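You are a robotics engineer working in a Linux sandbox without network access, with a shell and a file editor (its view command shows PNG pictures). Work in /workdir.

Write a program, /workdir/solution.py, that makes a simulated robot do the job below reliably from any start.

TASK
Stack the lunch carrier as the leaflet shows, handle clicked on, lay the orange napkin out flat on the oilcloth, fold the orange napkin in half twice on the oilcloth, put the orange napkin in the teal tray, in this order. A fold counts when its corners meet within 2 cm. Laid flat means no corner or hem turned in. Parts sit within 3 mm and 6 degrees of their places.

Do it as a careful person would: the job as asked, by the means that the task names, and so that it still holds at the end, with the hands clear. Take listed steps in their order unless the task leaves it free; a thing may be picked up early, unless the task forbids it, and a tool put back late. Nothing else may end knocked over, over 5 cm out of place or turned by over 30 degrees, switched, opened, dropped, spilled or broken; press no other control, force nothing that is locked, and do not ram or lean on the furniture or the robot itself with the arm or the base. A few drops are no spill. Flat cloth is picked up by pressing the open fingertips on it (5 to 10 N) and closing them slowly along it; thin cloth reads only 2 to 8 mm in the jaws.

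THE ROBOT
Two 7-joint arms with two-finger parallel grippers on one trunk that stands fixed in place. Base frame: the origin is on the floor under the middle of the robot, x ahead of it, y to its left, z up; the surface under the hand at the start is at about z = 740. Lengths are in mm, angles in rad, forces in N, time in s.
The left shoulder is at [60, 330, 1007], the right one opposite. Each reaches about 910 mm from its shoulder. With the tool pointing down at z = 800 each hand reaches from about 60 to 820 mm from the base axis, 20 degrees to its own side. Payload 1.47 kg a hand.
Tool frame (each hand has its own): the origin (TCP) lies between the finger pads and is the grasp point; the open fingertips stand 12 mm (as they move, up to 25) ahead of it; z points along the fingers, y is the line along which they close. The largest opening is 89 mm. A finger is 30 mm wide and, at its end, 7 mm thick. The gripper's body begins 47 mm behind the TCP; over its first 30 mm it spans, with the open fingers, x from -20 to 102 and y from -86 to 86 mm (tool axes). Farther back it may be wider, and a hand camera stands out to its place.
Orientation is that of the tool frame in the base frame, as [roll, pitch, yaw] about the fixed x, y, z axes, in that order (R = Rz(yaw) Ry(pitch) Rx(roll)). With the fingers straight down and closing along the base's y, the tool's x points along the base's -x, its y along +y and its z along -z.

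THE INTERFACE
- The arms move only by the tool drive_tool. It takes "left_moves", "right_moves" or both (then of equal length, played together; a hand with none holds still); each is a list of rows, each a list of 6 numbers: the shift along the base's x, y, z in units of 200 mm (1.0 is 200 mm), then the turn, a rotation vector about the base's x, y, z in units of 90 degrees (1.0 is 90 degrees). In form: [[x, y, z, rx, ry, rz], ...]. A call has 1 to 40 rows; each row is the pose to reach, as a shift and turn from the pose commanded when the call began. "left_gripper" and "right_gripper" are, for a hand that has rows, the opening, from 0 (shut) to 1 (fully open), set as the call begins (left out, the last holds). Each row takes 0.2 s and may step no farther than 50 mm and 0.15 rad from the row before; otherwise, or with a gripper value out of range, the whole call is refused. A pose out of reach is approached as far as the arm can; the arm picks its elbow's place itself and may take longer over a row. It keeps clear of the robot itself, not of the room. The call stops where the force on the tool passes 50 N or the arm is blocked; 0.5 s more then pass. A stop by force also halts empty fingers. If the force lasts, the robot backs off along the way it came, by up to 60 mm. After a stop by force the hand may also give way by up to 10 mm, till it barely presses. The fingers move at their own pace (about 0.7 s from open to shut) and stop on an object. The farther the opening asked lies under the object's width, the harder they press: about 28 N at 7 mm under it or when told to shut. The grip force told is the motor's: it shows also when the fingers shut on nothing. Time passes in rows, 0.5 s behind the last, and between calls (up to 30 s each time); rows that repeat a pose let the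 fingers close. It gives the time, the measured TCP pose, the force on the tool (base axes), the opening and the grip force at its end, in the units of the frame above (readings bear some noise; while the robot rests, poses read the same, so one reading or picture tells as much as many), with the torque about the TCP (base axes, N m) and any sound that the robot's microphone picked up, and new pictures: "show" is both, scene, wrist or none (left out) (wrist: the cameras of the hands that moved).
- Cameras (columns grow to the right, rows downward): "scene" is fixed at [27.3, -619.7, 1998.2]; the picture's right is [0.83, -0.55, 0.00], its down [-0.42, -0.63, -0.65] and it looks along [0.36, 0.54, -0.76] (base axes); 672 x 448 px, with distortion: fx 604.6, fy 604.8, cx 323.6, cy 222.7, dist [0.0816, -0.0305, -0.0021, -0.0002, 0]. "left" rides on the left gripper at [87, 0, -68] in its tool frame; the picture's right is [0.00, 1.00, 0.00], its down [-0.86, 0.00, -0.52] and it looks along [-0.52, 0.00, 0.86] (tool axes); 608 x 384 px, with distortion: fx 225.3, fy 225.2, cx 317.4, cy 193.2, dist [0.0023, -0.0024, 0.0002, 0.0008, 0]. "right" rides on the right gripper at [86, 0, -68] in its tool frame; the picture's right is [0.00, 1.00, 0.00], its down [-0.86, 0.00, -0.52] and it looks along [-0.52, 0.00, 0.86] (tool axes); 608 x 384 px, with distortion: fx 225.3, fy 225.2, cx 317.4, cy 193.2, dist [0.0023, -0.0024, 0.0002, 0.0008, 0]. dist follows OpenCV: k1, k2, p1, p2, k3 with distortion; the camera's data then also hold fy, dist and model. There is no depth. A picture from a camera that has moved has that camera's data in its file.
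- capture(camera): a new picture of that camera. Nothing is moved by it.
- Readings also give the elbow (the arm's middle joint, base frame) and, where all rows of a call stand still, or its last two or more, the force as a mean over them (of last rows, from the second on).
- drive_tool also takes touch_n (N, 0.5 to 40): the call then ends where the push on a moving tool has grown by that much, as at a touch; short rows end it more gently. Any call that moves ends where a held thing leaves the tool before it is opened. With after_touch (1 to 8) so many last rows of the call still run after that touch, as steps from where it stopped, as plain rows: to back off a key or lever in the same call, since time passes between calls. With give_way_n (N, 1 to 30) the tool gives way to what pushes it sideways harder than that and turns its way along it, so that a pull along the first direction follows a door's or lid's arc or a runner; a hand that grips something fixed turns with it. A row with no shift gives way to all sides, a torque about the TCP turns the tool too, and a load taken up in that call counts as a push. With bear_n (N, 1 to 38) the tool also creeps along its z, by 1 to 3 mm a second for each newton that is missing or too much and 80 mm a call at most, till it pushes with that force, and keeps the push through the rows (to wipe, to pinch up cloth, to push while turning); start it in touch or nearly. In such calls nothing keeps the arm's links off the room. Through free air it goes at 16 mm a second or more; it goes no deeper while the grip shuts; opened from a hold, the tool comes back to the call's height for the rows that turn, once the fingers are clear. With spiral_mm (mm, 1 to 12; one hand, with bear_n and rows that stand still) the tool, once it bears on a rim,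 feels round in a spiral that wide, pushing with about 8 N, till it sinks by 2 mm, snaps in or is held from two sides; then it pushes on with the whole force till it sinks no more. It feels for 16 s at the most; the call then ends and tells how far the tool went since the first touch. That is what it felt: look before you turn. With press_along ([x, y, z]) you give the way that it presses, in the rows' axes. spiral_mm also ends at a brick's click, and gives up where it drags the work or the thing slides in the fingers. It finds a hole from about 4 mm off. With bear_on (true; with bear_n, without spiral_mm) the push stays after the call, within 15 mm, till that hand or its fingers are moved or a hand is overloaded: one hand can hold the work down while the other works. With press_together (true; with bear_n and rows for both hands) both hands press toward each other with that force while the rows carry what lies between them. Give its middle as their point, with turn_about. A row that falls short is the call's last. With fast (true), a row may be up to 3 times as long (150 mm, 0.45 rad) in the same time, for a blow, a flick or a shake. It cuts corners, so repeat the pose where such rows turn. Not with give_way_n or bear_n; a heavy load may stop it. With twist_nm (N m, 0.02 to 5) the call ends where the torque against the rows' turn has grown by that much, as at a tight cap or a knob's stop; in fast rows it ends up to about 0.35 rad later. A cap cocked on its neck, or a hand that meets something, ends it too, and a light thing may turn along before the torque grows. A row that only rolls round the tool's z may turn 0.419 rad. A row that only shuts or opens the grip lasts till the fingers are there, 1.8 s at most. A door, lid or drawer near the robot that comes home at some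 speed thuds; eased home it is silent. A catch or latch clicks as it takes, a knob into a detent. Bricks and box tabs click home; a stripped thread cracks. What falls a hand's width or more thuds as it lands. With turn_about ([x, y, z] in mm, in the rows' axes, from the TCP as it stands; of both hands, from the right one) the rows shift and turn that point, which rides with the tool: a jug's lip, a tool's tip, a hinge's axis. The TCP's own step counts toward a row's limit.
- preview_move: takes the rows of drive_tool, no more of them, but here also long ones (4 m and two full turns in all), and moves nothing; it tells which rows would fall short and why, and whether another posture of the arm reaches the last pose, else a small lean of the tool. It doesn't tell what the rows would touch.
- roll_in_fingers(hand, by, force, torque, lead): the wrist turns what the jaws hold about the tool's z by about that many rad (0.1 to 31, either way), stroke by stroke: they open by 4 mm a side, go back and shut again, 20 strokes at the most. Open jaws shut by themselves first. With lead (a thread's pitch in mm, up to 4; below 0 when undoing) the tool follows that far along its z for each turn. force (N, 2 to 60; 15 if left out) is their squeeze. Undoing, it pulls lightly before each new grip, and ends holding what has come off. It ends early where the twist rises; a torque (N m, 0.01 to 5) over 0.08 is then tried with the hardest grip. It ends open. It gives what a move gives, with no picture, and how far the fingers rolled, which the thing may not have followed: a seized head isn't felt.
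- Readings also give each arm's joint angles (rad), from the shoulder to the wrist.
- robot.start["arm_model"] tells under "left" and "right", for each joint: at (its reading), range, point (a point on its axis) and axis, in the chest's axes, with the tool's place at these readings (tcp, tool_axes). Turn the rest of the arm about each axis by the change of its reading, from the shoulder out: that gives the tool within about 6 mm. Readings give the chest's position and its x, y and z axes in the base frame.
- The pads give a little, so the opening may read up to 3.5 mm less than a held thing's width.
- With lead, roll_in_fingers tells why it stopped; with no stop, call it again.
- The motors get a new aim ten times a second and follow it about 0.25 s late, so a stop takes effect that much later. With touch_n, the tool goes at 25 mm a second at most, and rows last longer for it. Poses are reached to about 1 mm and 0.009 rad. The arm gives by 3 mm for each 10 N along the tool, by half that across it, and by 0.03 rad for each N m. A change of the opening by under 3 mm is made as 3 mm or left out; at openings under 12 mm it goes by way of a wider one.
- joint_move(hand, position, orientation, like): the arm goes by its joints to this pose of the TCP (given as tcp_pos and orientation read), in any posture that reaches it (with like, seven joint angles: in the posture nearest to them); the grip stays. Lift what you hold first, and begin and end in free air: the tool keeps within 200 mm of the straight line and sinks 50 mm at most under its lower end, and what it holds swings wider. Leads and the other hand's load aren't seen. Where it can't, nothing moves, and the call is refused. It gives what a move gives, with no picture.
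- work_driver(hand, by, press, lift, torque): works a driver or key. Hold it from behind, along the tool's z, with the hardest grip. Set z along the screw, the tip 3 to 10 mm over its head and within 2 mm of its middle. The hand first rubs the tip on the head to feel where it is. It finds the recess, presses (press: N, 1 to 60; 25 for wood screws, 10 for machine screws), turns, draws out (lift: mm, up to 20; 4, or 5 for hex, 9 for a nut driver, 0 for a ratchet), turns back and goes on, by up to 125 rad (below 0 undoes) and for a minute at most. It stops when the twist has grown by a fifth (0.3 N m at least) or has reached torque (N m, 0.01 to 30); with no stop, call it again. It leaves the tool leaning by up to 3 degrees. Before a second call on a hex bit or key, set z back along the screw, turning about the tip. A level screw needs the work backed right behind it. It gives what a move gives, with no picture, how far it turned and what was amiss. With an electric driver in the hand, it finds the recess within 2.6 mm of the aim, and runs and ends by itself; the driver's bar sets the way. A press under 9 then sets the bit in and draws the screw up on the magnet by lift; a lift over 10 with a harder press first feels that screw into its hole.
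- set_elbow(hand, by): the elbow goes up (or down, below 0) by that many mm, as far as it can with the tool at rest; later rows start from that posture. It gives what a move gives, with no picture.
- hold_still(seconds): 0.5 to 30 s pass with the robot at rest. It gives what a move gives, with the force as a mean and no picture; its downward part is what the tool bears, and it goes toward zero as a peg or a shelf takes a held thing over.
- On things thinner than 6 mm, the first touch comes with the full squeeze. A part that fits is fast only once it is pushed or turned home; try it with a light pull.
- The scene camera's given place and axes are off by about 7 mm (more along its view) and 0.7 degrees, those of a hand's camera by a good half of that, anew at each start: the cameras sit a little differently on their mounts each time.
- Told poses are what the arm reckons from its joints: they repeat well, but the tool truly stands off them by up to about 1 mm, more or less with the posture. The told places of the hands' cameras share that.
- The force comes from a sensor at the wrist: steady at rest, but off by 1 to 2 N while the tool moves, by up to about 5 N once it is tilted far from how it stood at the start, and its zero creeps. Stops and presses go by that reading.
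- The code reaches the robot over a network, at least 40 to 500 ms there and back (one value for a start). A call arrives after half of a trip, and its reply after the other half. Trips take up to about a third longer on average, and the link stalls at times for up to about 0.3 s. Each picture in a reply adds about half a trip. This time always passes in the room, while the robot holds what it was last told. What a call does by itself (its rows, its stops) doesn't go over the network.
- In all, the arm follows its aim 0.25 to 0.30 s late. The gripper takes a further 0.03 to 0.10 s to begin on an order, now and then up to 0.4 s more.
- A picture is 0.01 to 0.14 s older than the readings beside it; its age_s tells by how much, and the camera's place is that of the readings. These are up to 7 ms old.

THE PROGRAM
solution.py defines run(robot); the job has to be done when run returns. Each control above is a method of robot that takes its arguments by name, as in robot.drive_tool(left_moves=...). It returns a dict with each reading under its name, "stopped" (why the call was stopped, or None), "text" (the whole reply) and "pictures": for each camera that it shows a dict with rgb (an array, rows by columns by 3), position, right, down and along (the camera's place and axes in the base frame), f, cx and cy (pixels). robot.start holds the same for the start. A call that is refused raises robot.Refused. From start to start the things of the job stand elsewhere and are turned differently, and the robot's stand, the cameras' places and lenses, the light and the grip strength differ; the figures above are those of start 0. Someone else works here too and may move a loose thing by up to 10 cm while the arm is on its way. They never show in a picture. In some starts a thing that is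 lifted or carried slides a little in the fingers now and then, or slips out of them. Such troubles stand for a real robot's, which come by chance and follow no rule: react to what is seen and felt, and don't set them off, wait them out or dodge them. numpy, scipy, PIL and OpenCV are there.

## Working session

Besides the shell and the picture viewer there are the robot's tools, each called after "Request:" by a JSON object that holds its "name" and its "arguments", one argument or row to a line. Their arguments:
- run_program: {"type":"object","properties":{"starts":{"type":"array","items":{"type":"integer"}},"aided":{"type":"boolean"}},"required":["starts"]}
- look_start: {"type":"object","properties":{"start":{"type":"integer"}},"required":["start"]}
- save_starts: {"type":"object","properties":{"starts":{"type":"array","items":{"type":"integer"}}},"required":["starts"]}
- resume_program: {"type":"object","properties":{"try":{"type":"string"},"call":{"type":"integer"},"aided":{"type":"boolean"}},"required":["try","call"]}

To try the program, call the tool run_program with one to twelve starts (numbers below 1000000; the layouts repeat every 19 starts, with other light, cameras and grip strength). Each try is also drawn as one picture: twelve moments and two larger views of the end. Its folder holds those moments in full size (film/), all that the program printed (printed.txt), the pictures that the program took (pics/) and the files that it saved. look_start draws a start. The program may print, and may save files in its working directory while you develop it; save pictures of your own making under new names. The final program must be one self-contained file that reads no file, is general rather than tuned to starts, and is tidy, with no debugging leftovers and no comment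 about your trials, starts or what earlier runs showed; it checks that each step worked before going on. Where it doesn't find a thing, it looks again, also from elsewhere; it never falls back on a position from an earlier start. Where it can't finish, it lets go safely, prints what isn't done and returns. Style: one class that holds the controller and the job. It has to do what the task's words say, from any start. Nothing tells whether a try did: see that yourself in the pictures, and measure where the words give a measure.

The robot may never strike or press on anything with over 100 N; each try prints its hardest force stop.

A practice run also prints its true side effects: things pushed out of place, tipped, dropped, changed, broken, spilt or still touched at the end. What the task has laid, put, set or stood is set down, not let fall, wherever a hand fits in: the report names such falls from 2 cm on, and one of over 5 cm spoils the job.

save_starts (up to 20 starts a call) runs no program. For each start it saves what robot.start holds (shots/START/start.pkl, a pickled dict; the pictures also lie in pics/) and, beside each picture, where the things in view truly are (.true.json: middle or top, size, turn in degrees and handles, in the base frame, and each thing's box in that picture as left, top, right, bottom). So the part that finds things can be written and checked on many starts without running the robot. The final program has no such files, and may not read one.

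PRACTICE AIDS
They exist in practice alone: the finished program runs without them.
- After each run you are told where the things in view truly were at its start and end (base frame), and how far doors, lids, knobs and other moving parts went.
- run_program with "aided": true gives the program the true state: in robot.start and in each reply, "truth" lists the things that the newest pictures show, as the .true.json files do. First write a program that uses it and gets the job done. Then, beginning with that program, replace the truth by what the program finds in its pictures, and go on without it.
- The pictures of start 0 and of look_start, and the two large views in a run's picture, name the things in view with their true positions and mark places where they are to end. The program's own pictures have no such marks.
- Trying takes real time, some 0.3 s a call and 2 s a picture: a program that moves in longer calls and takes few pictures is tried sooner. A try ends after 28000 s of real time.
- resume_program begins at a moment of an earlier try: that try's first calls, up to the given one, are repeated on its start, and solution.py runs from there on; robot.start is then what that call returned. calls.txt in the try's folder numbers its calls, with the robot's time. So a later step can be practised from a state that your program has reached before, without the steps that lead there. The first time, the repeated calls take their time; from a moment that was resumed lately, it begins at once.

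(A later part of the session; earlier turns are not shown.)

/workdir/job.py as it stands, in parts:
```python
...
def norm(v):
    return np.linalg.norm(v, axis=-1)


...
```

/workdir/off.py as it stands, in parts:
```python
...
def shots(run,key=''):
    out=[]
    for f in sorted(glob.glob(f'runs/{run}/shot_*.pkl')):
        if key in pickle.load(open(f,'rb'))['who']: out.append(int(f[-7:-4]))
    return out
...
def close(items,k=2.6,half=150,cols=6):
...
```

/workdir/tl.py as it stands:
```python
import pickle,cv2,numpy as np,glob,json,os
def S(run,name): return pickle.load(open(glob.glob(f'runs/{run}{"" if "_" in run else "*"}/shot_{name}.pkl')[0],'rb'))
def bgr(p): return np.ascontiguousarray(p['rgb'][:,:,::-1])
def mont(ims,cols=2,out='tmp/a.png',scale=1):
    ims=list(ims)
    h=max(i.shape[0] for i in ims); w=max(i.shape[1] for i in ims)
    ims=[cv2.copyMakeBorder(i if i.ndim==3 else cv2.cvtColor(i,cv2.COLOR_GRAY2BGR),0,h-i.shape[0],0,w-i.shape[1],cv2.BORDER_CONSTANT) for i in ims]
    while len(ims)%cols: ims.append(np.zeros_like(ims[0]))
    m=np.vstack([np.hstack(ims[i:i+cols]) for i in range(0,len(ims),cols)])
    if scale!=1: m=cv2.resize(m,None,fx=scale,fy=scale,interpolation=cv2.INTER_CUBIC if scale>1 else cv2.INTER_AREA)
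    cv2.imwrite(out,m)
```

Request:
{"name": "run_program", "arguments": {
  "starts": [19,20,21,23,25,26,27,28,30,32,35,37],
  "aided": true
}}

```text
start 19: the program ran to its end; ended at 939 s after 488 calls; force stops 0; side effects: none; picture: runs/041_start19/film.png
truly, at the start (base frame, mm): lunch carrier middle [547.0, 21.0, 835.0], turned -1.0 degrees; red lunch pot middle [388.0, -11.0, 767.0], turned -90.0 degrees; yellow lunch pot middle [702.0, -30.0, 767.0], turned -90.0 degrees; carrier lid middle [474.0, -176.0, 754.0], turned -88.0 degrees; lunch spoon middle [685.0, -219.0, 746.0], turned 101.0 degrees; carrier handle middle [666.0, -143.0, 755.0], turned -5.0 degrees; orange napkin middle [507.0, 633.0, 763.0], its own corners [[549.0, 615.0, 741.0], [503.0, 523.0, 741.0], [532.0, 637.0, 816.0], [439.0, 764.0, 764.0]], 21% lying open; oilcloth top [540.0, 270.0, 740.0], turned -90.0 degrees; lunch tray top [690.0, 590.0, 744.0], turned -90.0 degrees; white stave middle [568.0, -473.0, 814.0], turned -90.0 degrees; blue stave middle [568.0, -395.0, 814.0], turned -90.0 degrees; red stave middle [614.0, -473.0, 814.0], turned -90.0 degrees; white stave middle [614.0, -395.0, 814.0], turned -90.0 degrees; red stave middle [568.0, -317.0, 814.0], turned -90.0 degrees; tension hoop middle [444.0, -384.0, 748.0], turned -60.0 degrees; blue stave middle [614.0, -317.0, 814.0], turned -90.0 degrees
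truly, at the end (base frame, mm): lunch carrier middle [547.0, 21.0, 835.0], turned -1.0 degrees; red lunch pot middle [549.0, 37.0, 815.0], turned -1.0 degrees; yellow lunch pot middle [702.0, -30.0, 767.0], turned -90.0 degrees; carrier lid middle [474.0, -176.0, 754.0], turned -88.0 degrees; lunch spoon middle [685.0, -219.0, 746.0], turned 101.0 degrees; carrier handle middle [666.0, -143.0, 755.0], turned -5.0 degrees; orange napkin middle [518.0, 243.0, 743.0], its own corners [[389.0, 392.0, 752.0], [373.0, 102.0, 754.0], [672.0, 101.0, 762.0], [660.0, 399.0, 745.0]], 91% lying open; oilcloth top [540.0, 270.0, 740.0], turned -90.0 degrees
flat@9 f1:8 f2:29 tray:62 6

start 20: the program ran to its end; ended at 916 s after 515 calls; force stops 0; side effects: none; picture: runs/041_start20/film.png
truly, at the start (base frame, mm): lunch carrier middle [545.0, 29.0, 835.0], turned -93.0 degrees; red lunch pot middle [378.0, 47.0, 767.0], turned -92.0 degrees; yellow lunch pot middle [700.0, 17.0, 767.0], turned -92.0 degrees; carrier lid middle [470.0, -132.0, 754.0], turned -90.0 degrees; lunch spoon middle [680.0, -181.0, 746.0], turned 93.0 degrees; carrier handle middle [658.0, -104.0, 755.0], turned -3.0 degrees; orange napkin middle [426.0, 572.0, 770.0], its own corners [[468.0, 579.0, 741.0], [479.0, 473.0, 741.0], [488.0, 542.0, 762.0], [380.0, 664.0, 742.0]], 16% lying open; oilcloth top [540.0, 320.0, 740.0], turned -90.0 degrees; lunch tray top [690.0, 640.0, 744.0], turned -90.0 degrees; white stave middle [568.0, -423.0, 814.0], turned -90.0 degrees; blue stave middle [568.0, -345.0, 814.0], turned -90.0 degrees; red stave middle [614.0, -423.0, 814.0], turned -90.0 degrees; white stave middle [614.0, -345.0, 814.0], turned -90.0 degrees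; red stave middle [568.0, -267.0, 814.0], turned -90.0 degrees; tension hoop middle [444.0, -333.0, 748.0], turned -60.0 degrees; blue stave middle [660.0, -423.0, 814.0], turned -90.0 degrees
truly, at the end (base frame, mm): lunch carrier middle [544.0, 29.0, 835.0], turned -93.0 degrees; red lunch pot middle [560.0, 29.0, 815.0], turned -93.0 degrees; yellow lunch pot middle [700.0, 17.0, 767.0], turned -92.0 degrees; carrier lid middle [470.0, -132.0, 754.0], turned -90.0 degrees; lunch spoon middle [680.0, -181.0, 746.0], turned 93.0 degrees; carrier handle middle [658.0, -104.0, 755.0], turned -3.0 degrees; orange napkin middle [511.0, 314.0, 743.0], its own corners [[333.0, 184.0, 741.0], [394.0, 490.0, 741.0], [672.0, 447.0, 749.0], [638.0, 164.0, 743.0]], 91% lying open; oilcloth top [540.0, 320.0, 740.0], turned -90.0 degrees; lunch tray top [690.0, 640.0, 744.0], turned -90.0 degrees
22

start 21: the program ran to its end; ended at 913 s after 509 calls; force stops 0; side effects: none; picture: runs/041_start21/film.png
truly, at the start (base frame, mm): lunch carrier middle [544.0, 35.0, 835.0], turned -94.0 degrees; red lunch pot middle [380.0, 101.0, 767.0], turned -84.0 degrees; yellow lunch pot middle [699.0, 37.0, 767.0], turned -87.0 degrees; carrier lid middle [480.0, -124.0, 754.0], turned -91.0 degrees; lunch spoon middle [637.0, -163.0, 746.0], turned 90.0 degrees; carrier handle middle [698.0, -118.0, 755.0], turned 1.0 degrees; orange napkin middle [401.0, 645.0, 765.0], its own corners [[435.0, 630.0, 740.0], [373.0, 534.0, 741.0], [441.0, 580.0, 765.0], [362.0, 763.0, 744.0]], 18% lying open; oilcloth top [540.0, 320.0, 740.0], turned -90.0 degrees; lunch tray top [690.0, 640.0, 744.0], turned -90.0 degrees; white stave middle [568.0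, -423.0, 814.0], turned -90.0 degrees; blue stave middle [568.0, -345.0, 814.0], turned -90.0 degrees; red stave middle [614.0, -423.0, 814.0], turned -90.0 degrees; white stave middle [614.0, -345.0, 814.0], turned -90.0 degrees; red stave middle [568.0, -267.0, 814.0], turned -90.0 degrees; blue stave middle [660.0, -423.0, 814.0], turned -90.0 degrees; tension hoop middle [444.0, -334.0, 748.0], turned -60.0 degrees
truly, at the end (base frame, mm): lunch carrier middle [544.0, 35.0, 835.0], turned -94.0 degrees; red lunch pot middle [561.0, 34.0, 815.0], turned -94.0 degrees; yellow lunch pot middle [699.0, 37.0, 767.0], turned -87.0 degrees; carrier lid middle [480.0, -124.0, 754.0], turned -91.0 degrees; lunch spoon middle [637.0, -163.0, 746.0], turned 90.0 degrees; carrier handle middle [698.0, -118.0, 755.0], turned 1.0 degrees; orange napkin middle [518.0, 320.0, 743.0], its own corners [[362.0, 166.0, 744.0], [359.0, 464.0, 741.0], [673.0, 479.0, 746.0], [673.0, 169.0, 743.0]], 94% lying open; oilcloth top [540.0, 320.0, 740.0], turned -90.0 degrees; lunch tray top [690.0, 640.0, 744.0], turned -90.0 degrees; red stave middle [568.0, -267.0, 814.0], turned -90.0 degrees; leaflet middle [906.0, -108.0, 873.0], turned -95.0 degrees
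23

start 23: the program ran to its end; ended at 909 s after 488 calls; force stops 0; side effects: none; picture: runs/041_start23/film.png
truly, at the start (base frame, mm): lunch carrier middle [547.0, 31.0, 835.0], turned -96.0 degrees; red lunch pot middle [376.0, 29.0, 767.0], turned -92.0 degrees; yellow lunch pot middle [702.0, 20.0, 767.0], turned -90.0 degrees; carrier lid middle [470.0, -132.0, 754.0], turned -90.0 degrees; lunch spoon middle [673.0, -182.0, 746.0], turned 102.0 degrees; carrier handle middle [659.0, -102.0, 755.0], turned 8.0 degrees; orange napkin middle [486.0, 619.0, 764.0], its own corners [[518.0, 609.0, 741.0], [483.0, 515.0, 741.0], [524.0, 585.0, 763.0], [422.0, 743.0, 743.0]], 20% lying open; oilcloth top [540.0, 320.0, 740.0], turned -90.0 degrees; lunch tray top [690.0, 640.0, 744.0], turned -90.0 degrees; red stave middle [568.0, -267.0, 814.0], turned -90.0 degrees; blue stave middle [614.0, -267.0, 814.0], turned -90.0 degrees; white stave middle [660.0, -267.0, 814.0], turned -90.0 degrees; teal tray middle [690.0, 640.0, 755.0], turned -90.0 degrees
truly, at the end (base frame, mm): lunch carrier middle [547.0, 31.0, 835.0], turned -96.0 degrees; red lunch pot middle [564.0, 29.0, 815.0], turned -97.0 degrees; yellow lunch pot middle [702.0, 20.0, 767.0], turned -90.0 degrees; carrier lid middle [470.0, -132.0, 754.0], turned -90.0 degrees; lunch spoon middle [673.0, -182.0, 746.0], turned 102.0 degrees; carrier handle middle [659.0, -102.0, 755.0], turned 8.0 degrees; orange napkin middle [495.0, 320.0, 743.0], its own corners [[355.0, 463.0, 741.0], [616.0, 490.0, 741.0], [656.0, 189.0, 741.0], [376.0, 172.0, 761.0]], 84% lying open; oilcloth top [540.0, 320.0, 740.0], turned -90.0 degrees; lunch tray top [690.0, 640.0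, 744.0], turned -90.0 degrees; teal tray middle [690.0, 640.0, 755.0], turned -90.0 degrees
20

start 25: the program ran to its end; ended at 931 s after 542 calls; force stops 0; side effects: lunch napkin on the floor; picture: runs/041_start25/film.png
truly, at the start (base frame, mm): lunch carrier middle [548.0, -13.0, 835.0], turned -88.0 degrees; red lunch pot middle [391.0, -13.0, 767.0], turned -91.0 degrees; yellow lunch pot middle [700.0, -22.0, 767.0], turned -85.0 degrees; carrier lid middle [385.0, -178.0, 754.0], turned -93.0 degrees; lunch spoon middle [677.0, -214.0, 746.0], turned 94.0 degrees; carrier handle middle [663.0, -146.0, 755.0], turned 8.0 degrees; orange napkin middle [472.0, 577.0, 762.0], its own corners [[507.0, 579.0, 741.0], [477.0, 460.0, 741.0], [522.0, 566.0, 766.0], [403.0, 708.0, 754.0]], 20% lying open; oilcloth top [540.0, 270.0, 740.0], turned -90.0 degrees; lunch tray top [690.0, 590.0, 744.0], turned -90.0 degrees; teal tray middle [690.0, 590.0, 755.0], turned -90.0 degrees; red stave middle [568.0, -317.0, 814.0], turned -90.0 degrees; blue stave middle [614.0, -317.0, 814.0], turned -90.0 degrees
truly, at the end (base frame, mm): lunch carrier middle [577.0, -18.0, 835.0], turned -126.0 degrees; red lunch pot middle [591.0, -29.0, 815.0], turned -126.0 degrees; yellow lunch pot middle [702.0, -22.0, 767.0], turned -84.0 degrees; carrier lid middle [385.0, -178.0, 754.0], turned -93.0 degrees; lunch spoon middle [677.0, -214.0, 746.0], turned 94.0 degrees; carrier handle middle [663.0, -146.0, 755.0], turned 8.0 degrees; orange napkin middle [286.0, 101.0, 25.0], its own corners [[247.0, 210.0, 1.0], [235.0, 143.0, 6.0], [190.0, 16.0, 47.0], [369.0, 88.0, 14.0]], 29% lying open; oilcloth top [540.0, 270.0, 740.0], turned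 -90.0 degrees; lunch tray top [690.0, 590.0, 744.0], turned -90.0 degrees
flat@10 f1:8 f2:74 10

start 26: the program ran to its end; ended at 911 s after 413 calls; force stops 0; side effects: none; picture: runs/041_start26/film.png
truly, at the start (base frame, mm): lunch carrier middle [548.0, -80.0, 835.0], turned -90.0 degrees; red lunch pot middle [391.0, -10.0, 767.0], turned 99.0 degrees; yellow lunch pot middle [702.0, -80.0, 767.0], turned -90.0 degrees; carrier lid middle [469.0, -231.0, 754.0], turned -90.0 degrees; lunch spoon middle [638.0, -263.0, 746.0], turned 90.0 degrees; carrier handle middle [668.0, -197.0, 755.0], turned -8.0 degrees; orange napkin middle [466.0, 505.0, 767.0], its own corners [[504.0, 518.0, 740.0], [508.0, 402.0, 741.0], [527.0, 498.0, 767.0], [362.0, 567.0, 742.0]], 19% lying open; oilcloth top [540.0, 220.0, 740.0], turned -90.0 degrees; lunch tray top [690.0, 540.0, 744.0], turned -90.0 degrees; blue stave middle [568.0, -445.0, 814.0], turned -90.0 degrees; white stave middle [568.0, -523.0, 814.0], turned -90.0 degrees; red stave middle [568.0, -367.0, 814.0], turned -90.0 degrees; white stave middle [614.0, -445.0, 814.0], turned -90.0 degrees; red stave middle [614.0, -523.0, 814.0], turned -90.0 degrees; tension hoop middle [444.0, -433.0, 748.0], turned -60.0 degrees; blue stave middle [614.0, -367.0, 814.0], turned -90.0 degrees
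truly, at the end (base frame, mm): lunch carrier middle [583.0, -54.0, 835.0], turned -135.0 degrees; red lunch pot middle [593.0, -66.0, 815.0], turned 45.0 degrees; yellow lunch pot middle [704.0, -80.0, 767.0], turned -89.0 degrees; carrier lid middle [469.0, -231.0, 754.0], turned -90.0 degrees; lunch spoon middle [638.0, -263.0, 746.0], turned 90.0 degrees; carrier handle middle [668.0, -197.0, 755.0], turned -8.0 degrees; orange napkin middle [505.0, 222.0, 743.0], its own corners [[382.0, 52.0, 752.0], [365.0, 333.0, 753.0], [608.0, 414.0, 743.0], [682.0, 107.0, 743.0]], 85% lying open; oilcloth top [540.0, 220.0, 740.0], turned -90.0 degrees; lunch tray top [690.0, 540.0, 744.0], turned -90.0 degrees; teal tray middle [690.0, 540.0, 755.0], turned -90.0 degrees
14

start 27: the program ran to its end; ended at 813 s after 450 calls; force stops 0; side effects: lunch napkin on the floor; picture: runs/041_start27/film.png
truly, at the start (base frame, mm): lunch carrier middle [598.0, -80.0, 835.0], turned -90.0 degrees; red lunch pot middle [438.0, -41.0, 767.0], turned -100.0 degrees; yellow lunch pot middle [746.0, -83.0, 767.0], turned -87.0 degrees; carrier lid middle [520.0, -232.0, 754.0], turned -90.0 degrees; lunch spoon middle [756.0, -267.0, 746.0], turned 91.0 degrees; carrier handle middle [741.0, -201.0, 755.0], turned 4.0 degrees; orange napkin middle [520.0, 524.0, 762.0], its own corners [[570.0, 533.0, 740.0], [561.0, 433.0, 741.0], [575.0, 520.0, 788.0], [449.0, 609.0, 754.0]], 18% lying open; oilcloth top [590.0, 220.0, 740.0], turned -90.0 degrees; lunch tray top [740.0, 540.0, 744.0], turned -90.0 degrees
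truly, at the end (base frame, mm): lunch carrier middle [598.0, -80.0, 835.0], turned -90.0 degrees; red lunch pot middle [616.0, -80.0, 815.0], turned -90.0 degrees; yellow lunch pot middle [746.0, -83.0, 767.0], turned -87.0 degrees; carrier lid middle [520.0, -232.0, 754.0], turned -90.0 degrees; lunch spoon middle [756.0, -267.0, 746.0], turned 91.0 degrees; carrier handle middle [741.0, -201.0, 755.0], turned 4.0 degrees; orange napkin middle [327.0, 127.0, 17.0], its own corners [[422.0, 118.0, 1.0], [372.0, -16.0, 5.0], [353.0, 120.0, 1.0], [373.0, 204.0, 10.0]], 25% lying open; oilcloth top [590.0, 220.0, 740.0], turned -90.0 degrees; lunch tray top [740.0, 540.0, 744.0], turned -90.0 degrees; tension hoop middle [494.0, -434.0, 748.0], turned -60.0 degrees; blue stave middle [618.0, -445.0, 814.0], turned -90.0 degrees; white stave middle [618.0, -523.0, 814.0], turned -90.0 degrees; red stave middle [618.0, -367.0, 814.0], turned -90.0 degrees; white stave middle [664.0, -445.0, 814.0], turned -90.0 degrees; red stave middle [664.0, -523.0, 814.0], turned -90.0 degrees; blue stave middle [664.0, -367.0, 814.0], turned -90.0 degrees
flat@5 f1:13 f2:108 crash RuntimeError("the napkin wasn't found") 7

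start 28: the program ran to its end; ended at 914 s after 503 calls; force stops 0; side effects: none; picture: runs/041_start28/film.png
truly, at the start (base frame, mm): lunch carrier middle [548.0, 49.0, 835.0], turned -85.0 degrees; red lunch pot middle [372.0, 70.0, 767.0], turned -89.0 degrees; yellow lunch pot middle [702.0, 20.0, 767.0], turned -90.0 degrees; carrier lid middle [461.0, -113.0, 754.0], turned -85.0 degrees; lunch spoon middle [637.0, -163.0, 746.0], turned 90.0 degrees; carrier handle middle [638.0, -109.0, 749.0], turned 2.0 degrees; orange napkin middle [473.0, 607.0, 763.0], its own corners [[508.0, 613.0, 741.0], [501.0, 501.0, 741.0], [527.0, 526.0, 750.0], [441.0, 727.0, 741.0]], 20% lying open; oilcloth top [540.0, 320.0, 740.0], turned -90.0 degrees; lunch tray top [690.0, 640.0, 744.0], turned -90.0 degrees; white stave middle [568.0, -423.0, 814.0], turned -90.0 degrees; blue stave middle [568.0, -345.0, 814.0], turned -90.0 degrees; red stave middle [614.0, -423.0, 814.0], turned -90.0 degrees; white stave middle [614.0, -345.0, 814.0], turned -90.0 degrees; red stave middle [568.0, -267.0, 814.0], turned -90.0 degrees; blue stave middle [660.0, -423.0, 814.0], turned -90.0 degrees; tension hoop middle [444.0, -333.0, 748.0], turned -60.0 degrees
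truly, at the end (base frame, mm): lunch carrier middle [548.0, 49.0, 835.0], turned -85.0 degrees; red lunch pot middle [564.0, 51.0, 815.0], turned -85.0 degrees; yellow lunch pot middle [702.0, 20.0, 767.0], turned -90.0 degrees; carrier lid middle [461.0, -113.0, 754.0], turned -85.0 degrees; lunch spoon middle [637.0, -163.0, 746.0], turned 90.0 degrees; carrier handle middle [638.0, -109.0, 749.0], turned 2.0 degrees; orange napkin middle [473.0, 326.0, 742.0], its own corners [[625.0, 179.0, 750.0], [325.0, 166.0, 741.0], [316.0, 473.0, 741.0], [606.0, 473.0, 741.0]], 95% lying open; oilcloth top [540.0, 320.0, 740.0], turned -90.0 degrees; white stave middle [568.0, -423.0, 814.0], turned -90.0 degrees; blue stave middle [568.0, -345.0, 814.0], turned -90.0 degrees; tension hoop middle [444.0, -333.0, 748.0], turned -60.0 degrees; drum base middle [544.0, -595.0, 840.0], turned -90.0 degrees; white stave middle [614.0, -345.0, 814.0], turned -90.0 degrees; red stave middle [568.0, -267.0, 814.0], turned -90.0 degrees; red stave middle [660.0, -345.0, 814.0], turned -90.0 degrees; blue stave middle [614.0, -267.0, 814.0], turned -90.0 degrees
17

start 30: the program ran to its end; ended at 925 s after 491 calls; force stops 0; side effects: none; picture: runs/041_start30/film.png
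truly, at the start (base frame, mm): lunch carrier middle [548.0, -39.0, 835.0], turned -93.0 degrees; red lunch pot middle [373.0, -11.0, 767.0], turned 96.0 degrees; yellow lunch pot middle [702.0, -75.0, 767.0], turned -89.0 degrees; carrier lid middle [393.0, -211.0, 754.0], turned -178.0 degrees; lunch spoon middle [637.0, -263.0, 746.0], turned 90.0 degrees; carrier handle middle [645.0, -207.0, 755.0], turned -12.0 degrees; orange napkin middle [438.0, 538.0, 763.0], its own corners [[470.0, 517.0, 740.0], [378.0, 434.0, 741.0], [486.0, 528.0, 761.0], [407.0, 618.0, 741.0]], 19% lying open; oilcloth top [540.0, 220.0, 740.0], turned -90.0 degrees; lunch tray top [690.0, 540.0, 744.0], turned -90.0 degrees; blue stave middle [568.0, -445.0, 814.0], turned -90.0 degrees; white stave middle [568.0, -523.0, 814.0], turned -90.0 degrees; red stave middle [568.0, -367.0, 814.0], turned -90.0 degrees; white stave middle [614.0, -445.0, 814.0], turned -90.0 degrees; tension hoop middle [444.0, -434.0, 748.0], turned -60.0 degrees; red stave middle [614.0, -523.0, 814.0], turned -90.0 degrees; blue stave middle [614.0, -367.0, 814.0], turned -90.0 degrees
truly, at the end (base frame, mm): lunch carrier middle [595.0, -35.0, 835.0], turned -151.0 degrees; red lunch pot middle [603.0, -52.0, 815.0], turned 29.0 degrees; yellow lunch pot middle [709.0, -82.0, 767.0], turned -83.0 degrees; carrier lid middle [393.0, -211.0, 754.0], turned -178.0 degrees; lunch spoon middle [637.0, -263.0, 746.0], turned 90.0 degrees; carrier handle middle [645.0, -207.0, 755.0], turned -12.0 degrees; orange napkin middle [529.0, 234.0, 742.0], its own corners [[394.0, 62.0, 743.0], [658.0, 100.0, 754.0], [673.0, 396.0, 742.0], [366.0, 377.0, 742.0]], 93% lying open; oilcloth top [540.0, 220.0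, 740.0], turned -90.0 degrees; lunch tray top [690.0, 540.0, 744.0], turned -90.0 degrees; teal tray middle [690.0, 540.0, 755.0], turned -90.0 degrees
17

start 32: the program ran to its end; ended at 953 s after 485 calls; force stops 0; side effects: none; picture: runs/041_start32/film.png
truly, at the start (base frame, mm): lunch carrier middle [549.0, 4.0, 835.0], turned -94.0 degrees; red lunch pot middle [385.0, -23.0, 767.0], turned -93.0 degrees; yellow lunch pot middle [701.0, -44.0, 767.0], turned -90.0 degrees; carrier lid middle [470.0, -182.0, 754.0], turned -90.0 degrees; lunch spoon middle [637.0, -213.0, 746.0], turned 90.0 degrees; carrier handle middle [658.0, -164.0, 749.0], turned -175.0 degrees; orange napkin middle [442.0, 609.0, 764.0], its own corners [[485.0, 614.0, 740.0], [445.0, 507.0, 741.0], [464.0, 603.0, 799.0], [395.0, 708.0, 743.0]], 19% lying open; oilcloth top [540.0, 270.0, 740.0], turned -90.0 degrees; lunch tray top [690.0, 590.0, 744.0], turned -90.0 degrees; red stave middle [568.0, -317.0, 814.0], turned -90.0 degrees; blue stave middle [614.0, -317.0, 814.0], turned -90.0 degrees; teal tray middle [690.0, 590.0, 755.0], turned -90.0 degrees; white stave middle [660.0, -317.0, 814.0], turned -90.0 degrees; leaflet middle [877.0, -130.0, 873.0], turned -92.0 degrees
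truly, at the end (base frame, mm): lunch carrier middle [549.0, 4.0, 835.0], turned -94.0 degrees; red lunch pot middle [565.0, 3.0, 815.0], turned -94.0 degrees; yellow lunch pot middle [701.0, -44.0, 767.0], turned -90.0 degrees; carrier lid middle [470.0, -182.0, 754.0], turned -90.0 degrees; lunch spoon middle [637.0, -213.0, 746.0], turned 90.0 degrees; carrier handle middle [658.0, -164.0, 749.0], turned -175.0 degrees; orange napkin middle [491.0, 279.0, 746.0], its own corners [[426.0, 346.0, 745.0], [431.0, 356.0, 743.0], [369.0, 200.0, 744.0], [387.0, 196.0, 757.0]], 32% lying open; oilcloth top [540.0, 270.0, 740.0], turned -90.0 degrees; lunch tray top [690.0, 590.0, 744.0], turned -90.0 degrees; white stave middle [568.0, -473.0, 814.0], turned -90.0 degrees; blue stave middle [568.0, -395.0, 814.0], turned -90.0 degrees; red stave middle [614.0, -473.0, 814.0], turned -90.0 degrees; tension hoop middle [444.0, -383.0, 748.0], turned -60.0 degrees; white stave middle [614.0, -395.0, 814.0], turned -90.0 degrees; red stave middle [568.0, -317.0, 814.0], turned -90.0 degrees; blue stave middle [660.0, -473.0, 814.0], turned -90.0 degrees
flat@17 f1:9 f2:168 0

start 35: the program ran to its end; ended at 934 s after 417 calls; force stops 0; side effects: none; picture: runs/041_start35/film.png
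truly, at the start (base frame, mm): lunch carrier middle [555.0, -4.0, 835.0], turned 92.0 degrees; red lunch pot middle [381.0, -71.0, 767.0], turned -93.0 degrees; yellow lunch pot middle [702.0, -80.0, 767.0], turned -90.0 degrees; carrier lid middle [482.0, -228.0, 754.0], turned -93.0 degrees; lunch spoon middle [655.0, -247.0, 746.0], turned 93.0 degrees; carrier handle middle [681.0, -189.0, 755.0], turned -4.0 degrees; orange napkin middle [445.0, 478.0, 768.0], its own corners [[483.0, 483.0, 740.0], [475.0, 367.0, 741.0], [501.0, 477.0, 758.0], [397.0, 584.0, 754.0]], 18% lying open; oilcloth top [540.0, 220.0, 740.0], turned -90.0 degrees; lunch tray top [690.0, 540.0, 744.0], turned -90.0 degrees; red stave middle [568.0, -367.0, 814.0], turned -90.0 degrees; blue stave middle [614.0, -367.0, 814.0], turned -90.0 degrees; teal tray middle [690.0, 540.0, 755.0], turned -90.0 degrees; white stave middle [660.0, -367.0, 814.0], turned -90.0 degrees
truly, at the end (base frame, mm): lunch carrier middle [554.0, -2.0, 835.0], turned 94.0 degrees; red lunch pot middle [536.0, -3.0, 815.0], turned -86.0 degrees; yellow lunch pot middle [702.0, -80.0, 767.0], turned -90.0 degrees; carrier lid middle [482.0, -228.0, 754.0], turned -93.0 degrees; lunch spoon middle [655.0, -247.0, 746.0], turned 93.0 degrees; carrier handle middle [681.0, -189.0, 755.0], turned -4.0 degrees; orange napkin middle [497.0, 245.0, 749.0], its own corners [[461.0, 264.0, 741.0], [441.0, 310.0, 741.0], [354.0, 209.0, 741.0], [372.0, 243.0, 744.0]], 28% lying open; oilcloth top [540.0, 220.0, 740.0], turned -90.0 degrees; lunch tray top [690.0, 540.0, 744.0], turned -90.0 degrees; blue stave middle [568.0, -445.0, 814.0], turned -90.0 degrees; white stave middle [568.0, -523.0, 814.0], turned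 -90.0 degrees; red stave middle [568.0, -367.0, 814.0], turned -90.0 degrees; tension hoop middle [444.0, -433.0, 748.0], turned -60.0 degrees; white stave middle [614.0, -445.0, 814.0], turned -90.0 degrees; red stave middle [614.0, -523.0, 814.0], turned -90.0 degrees; blue stave middle [614.0, -367.0, 814.0], turned -90.0 degrees
flat@12 f1:26 f2:133 0

start 37: the program ran to its end; ended at 912 s after 491 calls; force stops 0; side effects: none; picture: runs/041_start37/film.png
truly, at the start (base frame, mm): lunch carrier middle [553.0, 35.0, 835.0], turned -86.0 degrees; red lunch pot middle [384.0, 33.0, 767.0], turned 97.0 degrees; yellow lunch pot middle [702.0, 20.0, 767.0], turned -90.0 degrees; carrier lid middle [470.0, -132.0, 754.0], turned -90.0 degrees; lunch spoon middle [687.0, -188.0, 746.0], turned 90.0 degrees; carrier handle middle [677.0, -97.0, 755.0], turned 2.0 degrees; orange napkin middle [471.0, 623.0, 762.0], its own corners [[508.0, 606.0, 740.0], [462.0, 505.0, 741.0], [526.0, 584.0, 764.0], [439.0, 769.0, 769.0]], 20% lying open; oilcloth top [540.0, 320.0, 740.0], turned -90.0 degrees; lunch tray top [690.0, 640.0, 744.0], turned -90.0 degrees; white stave middle [568.0, -423.0, 814.0], turned -90.0 degrees; blue stave middle [568.0, -345.0, 814.0], turned -90.0 degrees; red stave middle [614.0, -423.0, 814.0], turned -90.0 degrees; white stave middle [614.0, -345.0, 814.0], turned -90.0 degrees; red stave middle [568.0, -267.0, 814.0], turned -90.0 degrees; blue stave middle [660.0, -423.0, 814.0], turned -90.0 degrees; tension hoop middle [444.0, -333.0, 748.0], turned -60.0 degrees
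truly, at the end (base frame, mm): lunch carrier middle [553.0, 35.0, 835.0], turned -86.0 degrees; red lunch pot middle [569.0, 36.0, 815.0], turned 94.0 degrees; yellow lunch pot middle [702.0, 20.0, 767.0], turned -90.0 degrees; carrier lid middle [470.0, -132.0, 754.0], turned -90.0 degrees; lunch spoon middle [687.0, -188.0, 746.0], turned 90.0 degrees; carrier handle middle [677.0, -97.0, 755.0], turned 2.0 degrees; orange napkin middle [412.0, 294.0, 752.0], its own corners [[356.0, 435.0, 749.0], [428.0, 419.0, 744.0], [446.0, 273.0, 770.0], [362.0, 283.0, 743.0]], 23% lying open; oilcloth top [540.0, 320.0, 740.0], turned -90.0 degrees; lunch tray top [690.0, 640.0, 744.0], turned -90.0 degrees; white stave middle [568.0, -423.0, 814.0], turned -90.0 degrees; blue stave middle [568.0, -345.0, 814.0], turned -90.0 degrees; red stave middle [614.0, -423.0, 814.0], turned -90.0 degrees; tension hoop middle [444.0, -333.0, 748.0], turned -60.0 degrees; drum base middle [544.0, -595.0, 840.0], turned -90.0 degrees; white stave middle [614.0, -345.0, 814.0], turned -90.0 degrees; blue stave middle [660.0, -423.0, 814.0], turned -90.0 degrees
flat@6 f1:7 f2:148 flat@5 f1:8 f2:15 tray:68 1
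```

```bash
cd /workdir; grep -h "FOLD\|QUAD" runs/041_*/log.txt | cut -c1-190; for s in 25 27; do echo == $s; grep "REC\|TROUBLE" runs/041_start$s/log.txt | tail -4 | cut -c1-200; done; grep -c TROUBLE runs/041_*/log.txt; grep -h TROUBLE runs/041_*/log.txt | cut -d' ' -f3- | sort | uniq -c; grep -h "leant\|lean" runs/041_*/log.txt | head
```

```text
[580] FOLD f1  r2.4/0 l2.0/0 d [4,7,308,312,314,318] top 760 open 0.5 [[-110,-138,1],[-105,-132,2],[-108,179,3],[-110,175,1]]
[589] QUAD [314.7 155.4 307.1 157.9] shot 29
[626] FOLD f2 0  l3.2/0 d [8,9,13,21,27,28] top 760 open 0.25 [[-112,81,1],[-103,84,1],[-95,58,1],[-110,73,2]]
[631] QUAD [162.1 155.3 153.8 149.5] shot 30
[673] FOLD tray  l4.4/0 d [3,7,8,56,59,61] top 780 open 0.26 [[95,414,5],[96,407,7],[44,379,5],[94,406,5]]
[678] QUAD [151.4 160.8 167.6 152.1] shot 32
[540] FOLD f1  r2.4/0 l2.4/0 d [4,8,307,311,315,319] top 751 open 0.5 [[-110,175,5],[-109,167,4],[-111,-143,2],[-111,-139,4]]
[548] QUAD [318.9 156.9 305.5 154.3] shot 29
[578] FOLD f2 5  l3.2/0 d [10,20,45,55,64,74] top 764 open 0.28 [[-85,121,1],[-94,103,1],[-137,68,2],[-127,72,4]]
[583] QUAD [189.4 176.1 148.1 150.7] shot 30
[414] FOLD f1  r2.0/0 l2.0/0 d [8,13,304,311,315,322] top 753 open 0.5 [[-105,162,3],[-107,-152,1],[-111,-159,3],[-110,151,9]]
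[423] QUAD [315.4 156.7 302.5 154.5] shot 26
[457] FOLD f2 5  l11.6/0 d [10,28,82,91,98,108] top 776 open 0.27 [[-166,-32,1],[-160,-25,5],[-130,51,2],[-102,54,1]]
[461] QUAD [212.8 118.6 214.4 139.2] shot 27
[904] FOLD f1  r2.3/0 l2.3/1 d [7,9,306,312,315,321] top 750 open 0.5 [[-108,-135,5],[-110,176,2],[-110,185,1],[-109,-129,1]]
[913] QUAD [315.9 155.5 309.2 152.6] shot 39
[948] FOLD f2 0  l10.7/1 d [11,22,155,156,166,167] top 769 open 0.32 [[-113,76,5],[-108,86,3],[-170,-69,4],[-152,-73,17]]
[953] QUAD [174.2 193.9 268.5 158.1] shot 40
[879] FOLD f1  r2.0/25 l2.0/5 d [10,26,299,309,313,323] top 756 open 0.51 [[-158,184,1],[-170,-124,1],[-148,-138,1],[-158,174,1]]
[890] QUAD [319.4 156.5 311.7 158.6] shot 36
[927] FOLD f2 5  l12.0/0 d [38,50,91,96,120,133] top 770 open 0.28 [[-78,43,1],[-98,89,1],[-185,-11,1],[-167,22,4]]
[933] QUAD [167.8 110.7 230.5 211.3] shot 37
[468] FOLD f1  r2.0/0 l2.0/0 d [3,7,311,311,316,316] top 751 open 0.5 [[-158,170,1],[-162,165,4],[-159,-145,3],[-156,-145,2]]
[477] QUAD [149.9 315.6 157.1 308.4] shot 26
[509] FOLD f2 5  l11.2/0 d [11,28,123,125,144,148] top 777 open 0.28 [[-187,-9,2],[-109,86,1],[-112,114,1],[-179,-17,4]]
[514] QUAD [115.8 216.6 257.9 137.8] shot 27
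[782] FOLD f1  r2.0/0 l2.0/0 d [3,8,309,312,314,317] top 752 open 0.51 [[-159,169,1],[-161,164,7],[-158,-147,1],[-157,-144,1]]
[791] QUAD [315.5 158.2 307.  152.5] shot 36
[828] FOLD f2 0  l4.0/0 d [6,8,11,12,13,15] top 760 open 0.26 [[-119,86,3],[-113,85,1],[-110,76,10],[-121,78,5]]
[832] QUAD [165.2 149.9 158.2 153. ] shot 37
[871] FOLD tray  l4.0/1 d [12,14,16,56,65,68] top 782 open 0.25 [[100,425,7],[44,390,24],[105,410,10],[93,413,9]]
[876] QUAD [156.1 127.  157.1 180.5] shot 39
== 25
[848] REC 8 | hem-1-20 214/0.9 c1 30,30 0,0 d55 |  !the right arm can't reach its goal: it found no way there; n | open 0.59 top 769 sides [247, 155, 223, 243] | shot 42
[888] REC 9 | single |  l2.4/0 | open 0.3 top 779 sides [106, 226, 158, 156] | shot 43
[931] TROUBLE the napkin couldn't be laid down as planned
[931] REC 10 | pair 231 |  r3.6/0 l1.2/1 !the napkin couldn't be laid down as planned | open 0.29 top 72 sides [68, 140, 195, 173] | shot 44
== 27
[712] REC 5 | pair 204 |  r8.8/25 l2.8/0 | open 0.38 top 773 sides [306, 163, 159, 72] | shot 36
[755] REC 6 | single |  l1.2/0 | open 0.25 top 69 sides [143, 137, 86, 99] | shot 38
[796] TROUBLE the fingers didn't get a good hold of the napkin
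[796] REC 7 | single |  l0.0/0 !the fingers didn't get a good hold of the napkin | open 0.25 top 69 sides [143, 137, 86, 99] | shot 41
runs/041_start19/log.txt:1
runs/041_start20/log.txt:10
runs/041_start21/log.txt:11
runs/041_start23/log.txt:10
runs/041_start25/log.txt:8
runs/041_start26/log.txt:1
runs/041_start27/log.txt:1
runs/041_start28/log.txt:3
runs/041_start30/log.txt:2
runs/041_start32/log.txt:6
runs/041_start35/log.txt:2
runs/041_start37/log.txt:2
      6 the fingers didn't get a good hold of the napkin
      1 the fingers met something over the red pot
      5 the napkin couldn't be laid down as planned
     45 the right arm can't reach its goal: it found no way there; nothing moved
[569]    text: the left forearm leant on something, up to 17 N | stops so far: 1
[573]    text: the left forearm leant on something, up to 5 N | stops so far: 1
```

```bash
cd /workdir; cat > t10.py <<'E'
from off import *
import sys
for d in sorted(glob.glob(f'runs/{sys.argv[1]}_*')):
    run=d[5:]; last={}
    for n in shots(run):
        s=pickle.load(open(f'{d}/shot_{n:03d}.pkl','rb')); T=s['memory'].get('T',{})
        for name in ('lunch carrier','teal tray'):
            t=T.get(name)
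            if t:
                p=np.r_[t['centre'][:2],t['yaw']]
                if name in last and norm(p-last[name])>4: print(run,n,'t=%d'%s['state']['time_s'],name,(p-last[name]).round(),s['memory'].get('kind'),s['memory'].get('note'))
                last[name]=p
E
python t10.py 041
```

```text
041_start25 24 t=388 lunch carrier [ 4. -5. -6.] hem+1-62 175/0.2 c0 30,30 0,0 d30  r1.6/15 l2.0/10
041_start25 25 t=434 lunch carrier [ 25.   0. -32.] hem-1F-20 274/0.9 c2 30,30 0,0 d42  r2.4/0 l2.0/0
041_start26 35 t=860 lunch carrier [ 35.  26. -44.] hem-1F-20 313/1.0 c2 30,30 0,0 d30  r2.0/0 l2.0/0
041_start30 20 t=277 lunch carrier [ 40.  12. -49.] hem+1-20 185/0.8 c2 30,30 0,0 d30  r4.5/10 l3.2/10
041_start30 36 t=819 lunch carrier [ 7. -8. -9.] hem+1-20 319/1.0 c2 30,30 0,0 d30  r1.9/5 l2.4/0
```

```bash
cd /workdir; J=1 W=190 ./lg 041_start30 236 278 | grep -v " rub\| press" | head -30; echo; W=150 ./lg 041_start27 722 756; echo; J=1 W=190 ./lg 041_start25 895 932 | grep -v "press"; grep -B4 -m2 "can't reach" runs/041_start20/log.txt | cut -c1-220
```

```text
[236] lay/touch_down l 3 [611. 293.6 767.9] F [0.2 0.2 0.7] gap 40.0 {'touch_n': 3} STOP the force on the tool changed by as much as was asked; the j [-0.1 0.6 0.1 1.9 0.2 0.7 1.3]
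[238] lay/touch_down r 4 [586.7 186.5 767.1] F [-0.6 -0.7 1.3] gap 40.3 {'touch_n': 3} STOP the force on the tool changed by as much as was asked; the j [0.5 1.2 0.5 0.9 -0.4 1. 2.8]
[250] lay/follow_steps l 26 [239.8 238. 1075.5] F [0.1 -0.2 0. ] gap 1.9 j [0. -0.9 0.2 2.4 0.2 1.7 1.8]
[250] lay/follow_steps r 26 [238.6 127.9 1075.4] F [-0.5 0.4 0.1] gap 1.6 j [0.4 -0.1 0.7 1.9 0.2 1.2 2.7]
[256] lay/follow_steps l 27 [605.6 240.6 798.7] F [0.1 -0.3 0. ] gap 1.9 j [-0.1 0.5 0.3 1.9 0.1 0.7 1.7]
[256] lay/follow_steps r 27 [605. 128.8 798.6] F [-1.3 0.5 0.3] gap 1.6 j [0.5 1. 0.4 1.1 -0.2 0.9 2.4]
[258] lay/follow_steps l 7 [625. 240.9 771.3] F [0.1 -0.2 0.3] gap 2.4 j [-0.1 0.6 0.2 1.8 0. 0.7 1.7]
[258] lay/follow_steps r 7 [624. 130.2 775. ] F [-2.2 1.8 4.9] gap 1.6 j [0.5 1.1 0.3 1. -0.2 1. 2.3]
[266] release/follow_steps l 2 [645.2 242.3 767.6] F [-0.3 0.3 0.1] gap 44.5 j [-0.1 0.7 0.2 1.7 0. 0.7 1.7]
[266] release/follow_steps r 2 [645.3 127.3 773.2] F [-1.1 1.5 1.4] gap 44.8 j [0.5 1.2 0.3 0.8 -0.2 1.1 2.3]
[269] release/follow_steps l 10 [645.2 242.2 1004.9] F [-0.1 0.2 0.4] gap 44.5 j [-0.1 0.4 0.2 1.5 0.1 1.3 1.7]
[269] release/follow_steps r 10 [611.3 100.3 1010.4] F [-0.8 -0.5 0.3] gap 44.8 j [0.5 0.9 0.3 0.7 -0.1 1.5 2.3]
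[269] REC 5 | hem+1-20 185/0.8 c2 30,30 0,0 d30 | r4.5/10 l3.2/10 | open 0.74 top 765 sides [202, 271, 312, 211] | shot 20
[273] park/travel r 16 [419.4 -481. 1024.3] F [-0.9 -0.2 -0.2] gap 44.8 j [-0.3 -0.3 -0.1 2.2 -0. 1.3 -0.4]
[278] look_at/travel l 18 [392.8 184.8 1099.1] F [0.8 -0.7 0.5] gap 0.0 j [0.1 -0.6 0.3 2.3 0.1 1.2 0.3]
[278] LOOK 020 left see_napkin/look_down/look_at

[722] look_at/travel l 5 [398.6 214.3 1110.1] F [-0.1 0.6 0.1] gap 0.0
[722] LOOK 037 left see_napkin/look_down/look_at
[726] touch_down/travel l 9 [491.9 340. 1004.4] F [0.3 0.1 0.1] gap 40.0
[728] touch_down/follow_steps l 9 [492.3 339.6 786.6] F [0.2 0.3 0.3] gap 40.0
[730] lay/touch_down l 4 [492.6 339.8 765.8] F [0.4 0.2 1.3] gap 40.0 {'touch_n': 3} STOP the force on the tool changed by as much as was asked; the
[731] rub/press l 2 [492.9 339.6 765.5] F [-0.6 1.3 6.1] gap 40.0 {'bear_n': 6, 'press_along': [0, 0, -1]}
[732] rub/press l 2 [497.1 334.6 766.7] F [-1. 1. 6.1] gap 25.6 {'bear_n': 6, 'press_along': [0, 0, -1]}
[733] rub/press l 2 [500.1 329.4 766.6] F [-0.7 1.5 6. ] gap 12.8 {'bear_n': 6, 'press_along': [0, 0, -1]}
[734] rub/press l 2 [503.7 323.1 766. ] F [-0.6 1.3 6.2] gap 1.2 {'bear_n': 6, 'press_along': [0, 0, -1]}
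[740] lay/follow_steps l 28 [308.5 594.4 1186.1] F [0.3 0. -0.1] gap 0.8
[743] lay/follow_steps l 9 [425.2 109.2 804.9] F [0.2 0.2 0.2] gap 0.8 {'fast': True}
[746] lay/follow_steps l 9 [430.1 89.7 769.6] F [0.2 0.3 0.6] gap 0.8
[747] rub/press l 2 [430.1 89.7 767.5] F [0.3 0.3 0.6] gap 0.8 {'bear_n': 3, 'press_along': [0, 0, -1]}
[748] rub/press l 5 [430.5 89.4 766.7] F [-0.3 0.8 3.4] gap 0.8 {'bear_n': 3, 'press_along': [0, 0, -1]}
[749] rub/press l 2 [427.3 95.2 767.4] F [0.7 0.1 4.1] gap 14.0 {'bear_n': 3, 'press_along': [0, 0, -1]}
[750] rub/press l 2 [424. 101.1 767.4] F [0.6 -0.3 2.5] gap 28.0 {'bear_n': 3, 'press_along': [0, 0, -1]}
[752] rub/press l 2 [418.9 107. 766.3] F [0.4 0.1 1. ] gap 42.0 {'bear_n': 3, 'press_along': [0, 0, -1]}
[753] release/follow_steps l 2 [419.6 106.3 765.7] F [0.3 -0.1 1.7] gap 44.8
[755] release/follow_steps l 10 [419.4 106.8 1004.1] F [0.5 0.2 0. ] gap 44.8
[755] REC 6 | single | l1.2/0 | open 0.25 top 69 sides [143, 137, 86, 99] | shot 38

[896] touch_down/travel l 21 [418.9 373.7 1032.4] F [-0.1 -0.2 0. ] gap 40.0 j [1.8 -1.6 -0.8 2.2 -1.1 2.1 -1.6]
[898] touch_down/travel l 11 [454.7 406.6 1003.6] F [0.5 -0.4 0.2] gap 40.0 j [1.9 -1.7 -0.8 2.1 -1.3 2.3 -2.7]
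[902] touch_down/travel r 16 [441.3 150.2 1003.8] F [0. 0. 0.7] gap 40.0 j [0.4 0.6 0.8 1.2 -0.5 1.5 2.3]
[905] touch_down/follow_steps l 9 [454.6 406.5 785.8] F [0.2 -0.3 -0.2] gap 40.0 j [1.5 -1.7 -1.5 2.4 -1.6 1.7 -2.8]
[905] touch_down/follow_steps r 9 [441.2 150.1 785.6] F [-0.4 0.2 0.8] gap 40.0 j [0.4 0.8 0.7 1.6 -0.6 1. 2.5]
[906] lay/touch_down l 3 [454.8 406.4 765.7] F [0. -0.1 1.1] gap 40.0 {'touch_n': 3} STOP the force on the tool changed by as much as was asked; the j [1.5 -1.7 -1.5 2.4 -1.6 1.7 -2.8]
[908] lay/touch_down r 3 [440.9 150.9 768.1] F [-0.1 0.2 1.9] gap 40.0 {'touch_n': 3} STOP the force on the tool changed by as much as was asked; the j [0.4 0.9 0.7 1.6 -0.6 0.9 2.5]
[919] lay/follow_steps l 23 [241. 385.7 1077.6] F [0.3 -0.2 0.3] gap 0.0 j [1.4 -1.5 -0.5 2.3 -0.6 2.2 -2.6]
[919] lay/follow_steps r 23 [239.1 157. 1077.4] F [0. 0.1 0.5] gap 2.8 j [0.5 0.3 0.9 1.4 -0.3 1.6 2.7]
[923] draw_taut/shift l 7 [240.2 483.7 1074.3] F [0.2 -0.3 0.4] gap 0.0 {'touch_n': 3} j [1.4 -1.6 -0.5 2.2 -0.7 2.5 -2.8]
[924] lay/draw_taut l 1 [241.2 473.6 1077.7] F [0. 0.1 0.1] gap 0.0 j [1.4 -1.6 -0.5 2.2 -0.7 2.5 -2.8]
[926] lay/follow_steps l 23 [243.1 472.8 862.1] F [0.4 -0.3 0.2] gap 0.0 j [0.9 -2. -1.1 2.8 -1.2 2.2 -3.1]
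[926] lay/follow_steps r 23 [238.6 156. 828.5] F [-0.1 -0.2 0.4] gap 2.8 j [0.5 0.5 0.8 1.9 -0.5 1. 2.9]
[926] text: left hand out of reach, approached as far as the arm can: row 9 (row 9: joint 2, 7 at its end (1 is at the shoulder); short by 29.0 mm and 0.0 rad)
[928] lay/follow_steps l 12 [337.9 472.1 827. ] F [0.2 0.2 -0.5] gap 0.0 j [1.1 -2. -1.3 2.6 -1.5 2.1 -3.1]
[928] lay/follow_steps r 12 [343.6 158.6 805.8] F [-0.3 0.3 0.6] gap 2.8 j [0.5 0.7 0.7 1.7 -0.6 1.1 2.7]
[928] text: left hand out of reach, approached as far as the arm can: row 4 (row 4: joint 2, 7 at its end (1 is at the shoulder); short by 9.0 mm and 0.017 rad)
[929] release/follow_steps l 2 [338. 472. 827.1] F [0.2 0.2 0. ] gap 44.0 j [1.1 -2. -1.3 2.6 -1.5 2.1 -3.1]
[929] release/follow_steps r 2 [343.6 158.3 806.3] F [-0.2 0.1 0.7] gap 43.2 j [0.6 0.7 0.7 1.7 -0.6 1.1 2.7]
[931] release/follow_steps l 5 [337.3 472.3 1005.8] F [0. 0. -0.2] gap 44.0 j [1.3 -1.6 -0.8 2.3 -1. 2.1 -2.9]
[931] release/follow_steps r 5 [343.8 158.4 984.5] F [-0.3 -0.2 0.6] gap 43.2 j [0.5 0.5 0.8 1.4 -0.4 1.5 2.6]
[931] TROUBLE the napkin couldn't be laid down as planned
[931] REC 10 | pair 231 | r3.6/0 l1.2/1 !the napkin couldn't be laid down as planned | open 0.29 top 72 sides [68, 140, 195, 173] | shot 44
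[220] release/follow_steps l 2 [ 561.5  349.7 1004.1] F [-0.1  0.   0.4] gap 44.0   j [-0.   0.1 -0.   1.8  0.   1.2 -0. ]
[220] release/follow_steps r 2 [ 339.3  263.2 1007.1] F [ 0.2 -0.1  0. ] gap 43.7   j [ 0.8  0.7  0.7  1.1 -0.7  1.5  1.4]
[221] release/follow_steps l 5 [ 560.7  350.5 1005.2] F [-0.3  0.2  0.3] gap 44.0   j [-0.   0.1 -0.   1.8  0.   1.2 -0. ]
[221] release/follow_steps r 5 [ 339.3  263.4 1008.3] F [ 0.2 -0.2 -0.1] gap 43.7   j [ 0.8  0.7  0.7  1.1 -0.7  1.5  1.4]
[221] TROUBLE the right arm can't reach its goal: it found no way there; nothing moved
[221] REC 4 | hem-1-20 295/0.9 c1 30,45 0,0 d42 |  !the right arm can't reach its goal: it found no way there; n | open 0.72 top 759 sides [209, 230, 169, 310] | shot 19
```

```bash
cd /workdir; python -c "
from off import *
it=[(19,30),(19,32),(37,37),(37,39),(25,30),(27,27),(32,40),(35,37),(37,27),(35,36)]
close([(f'041_start{s}',n) for s,n in it],k=2.2,half=165,cols=5)"
```

```text
(no output)
```

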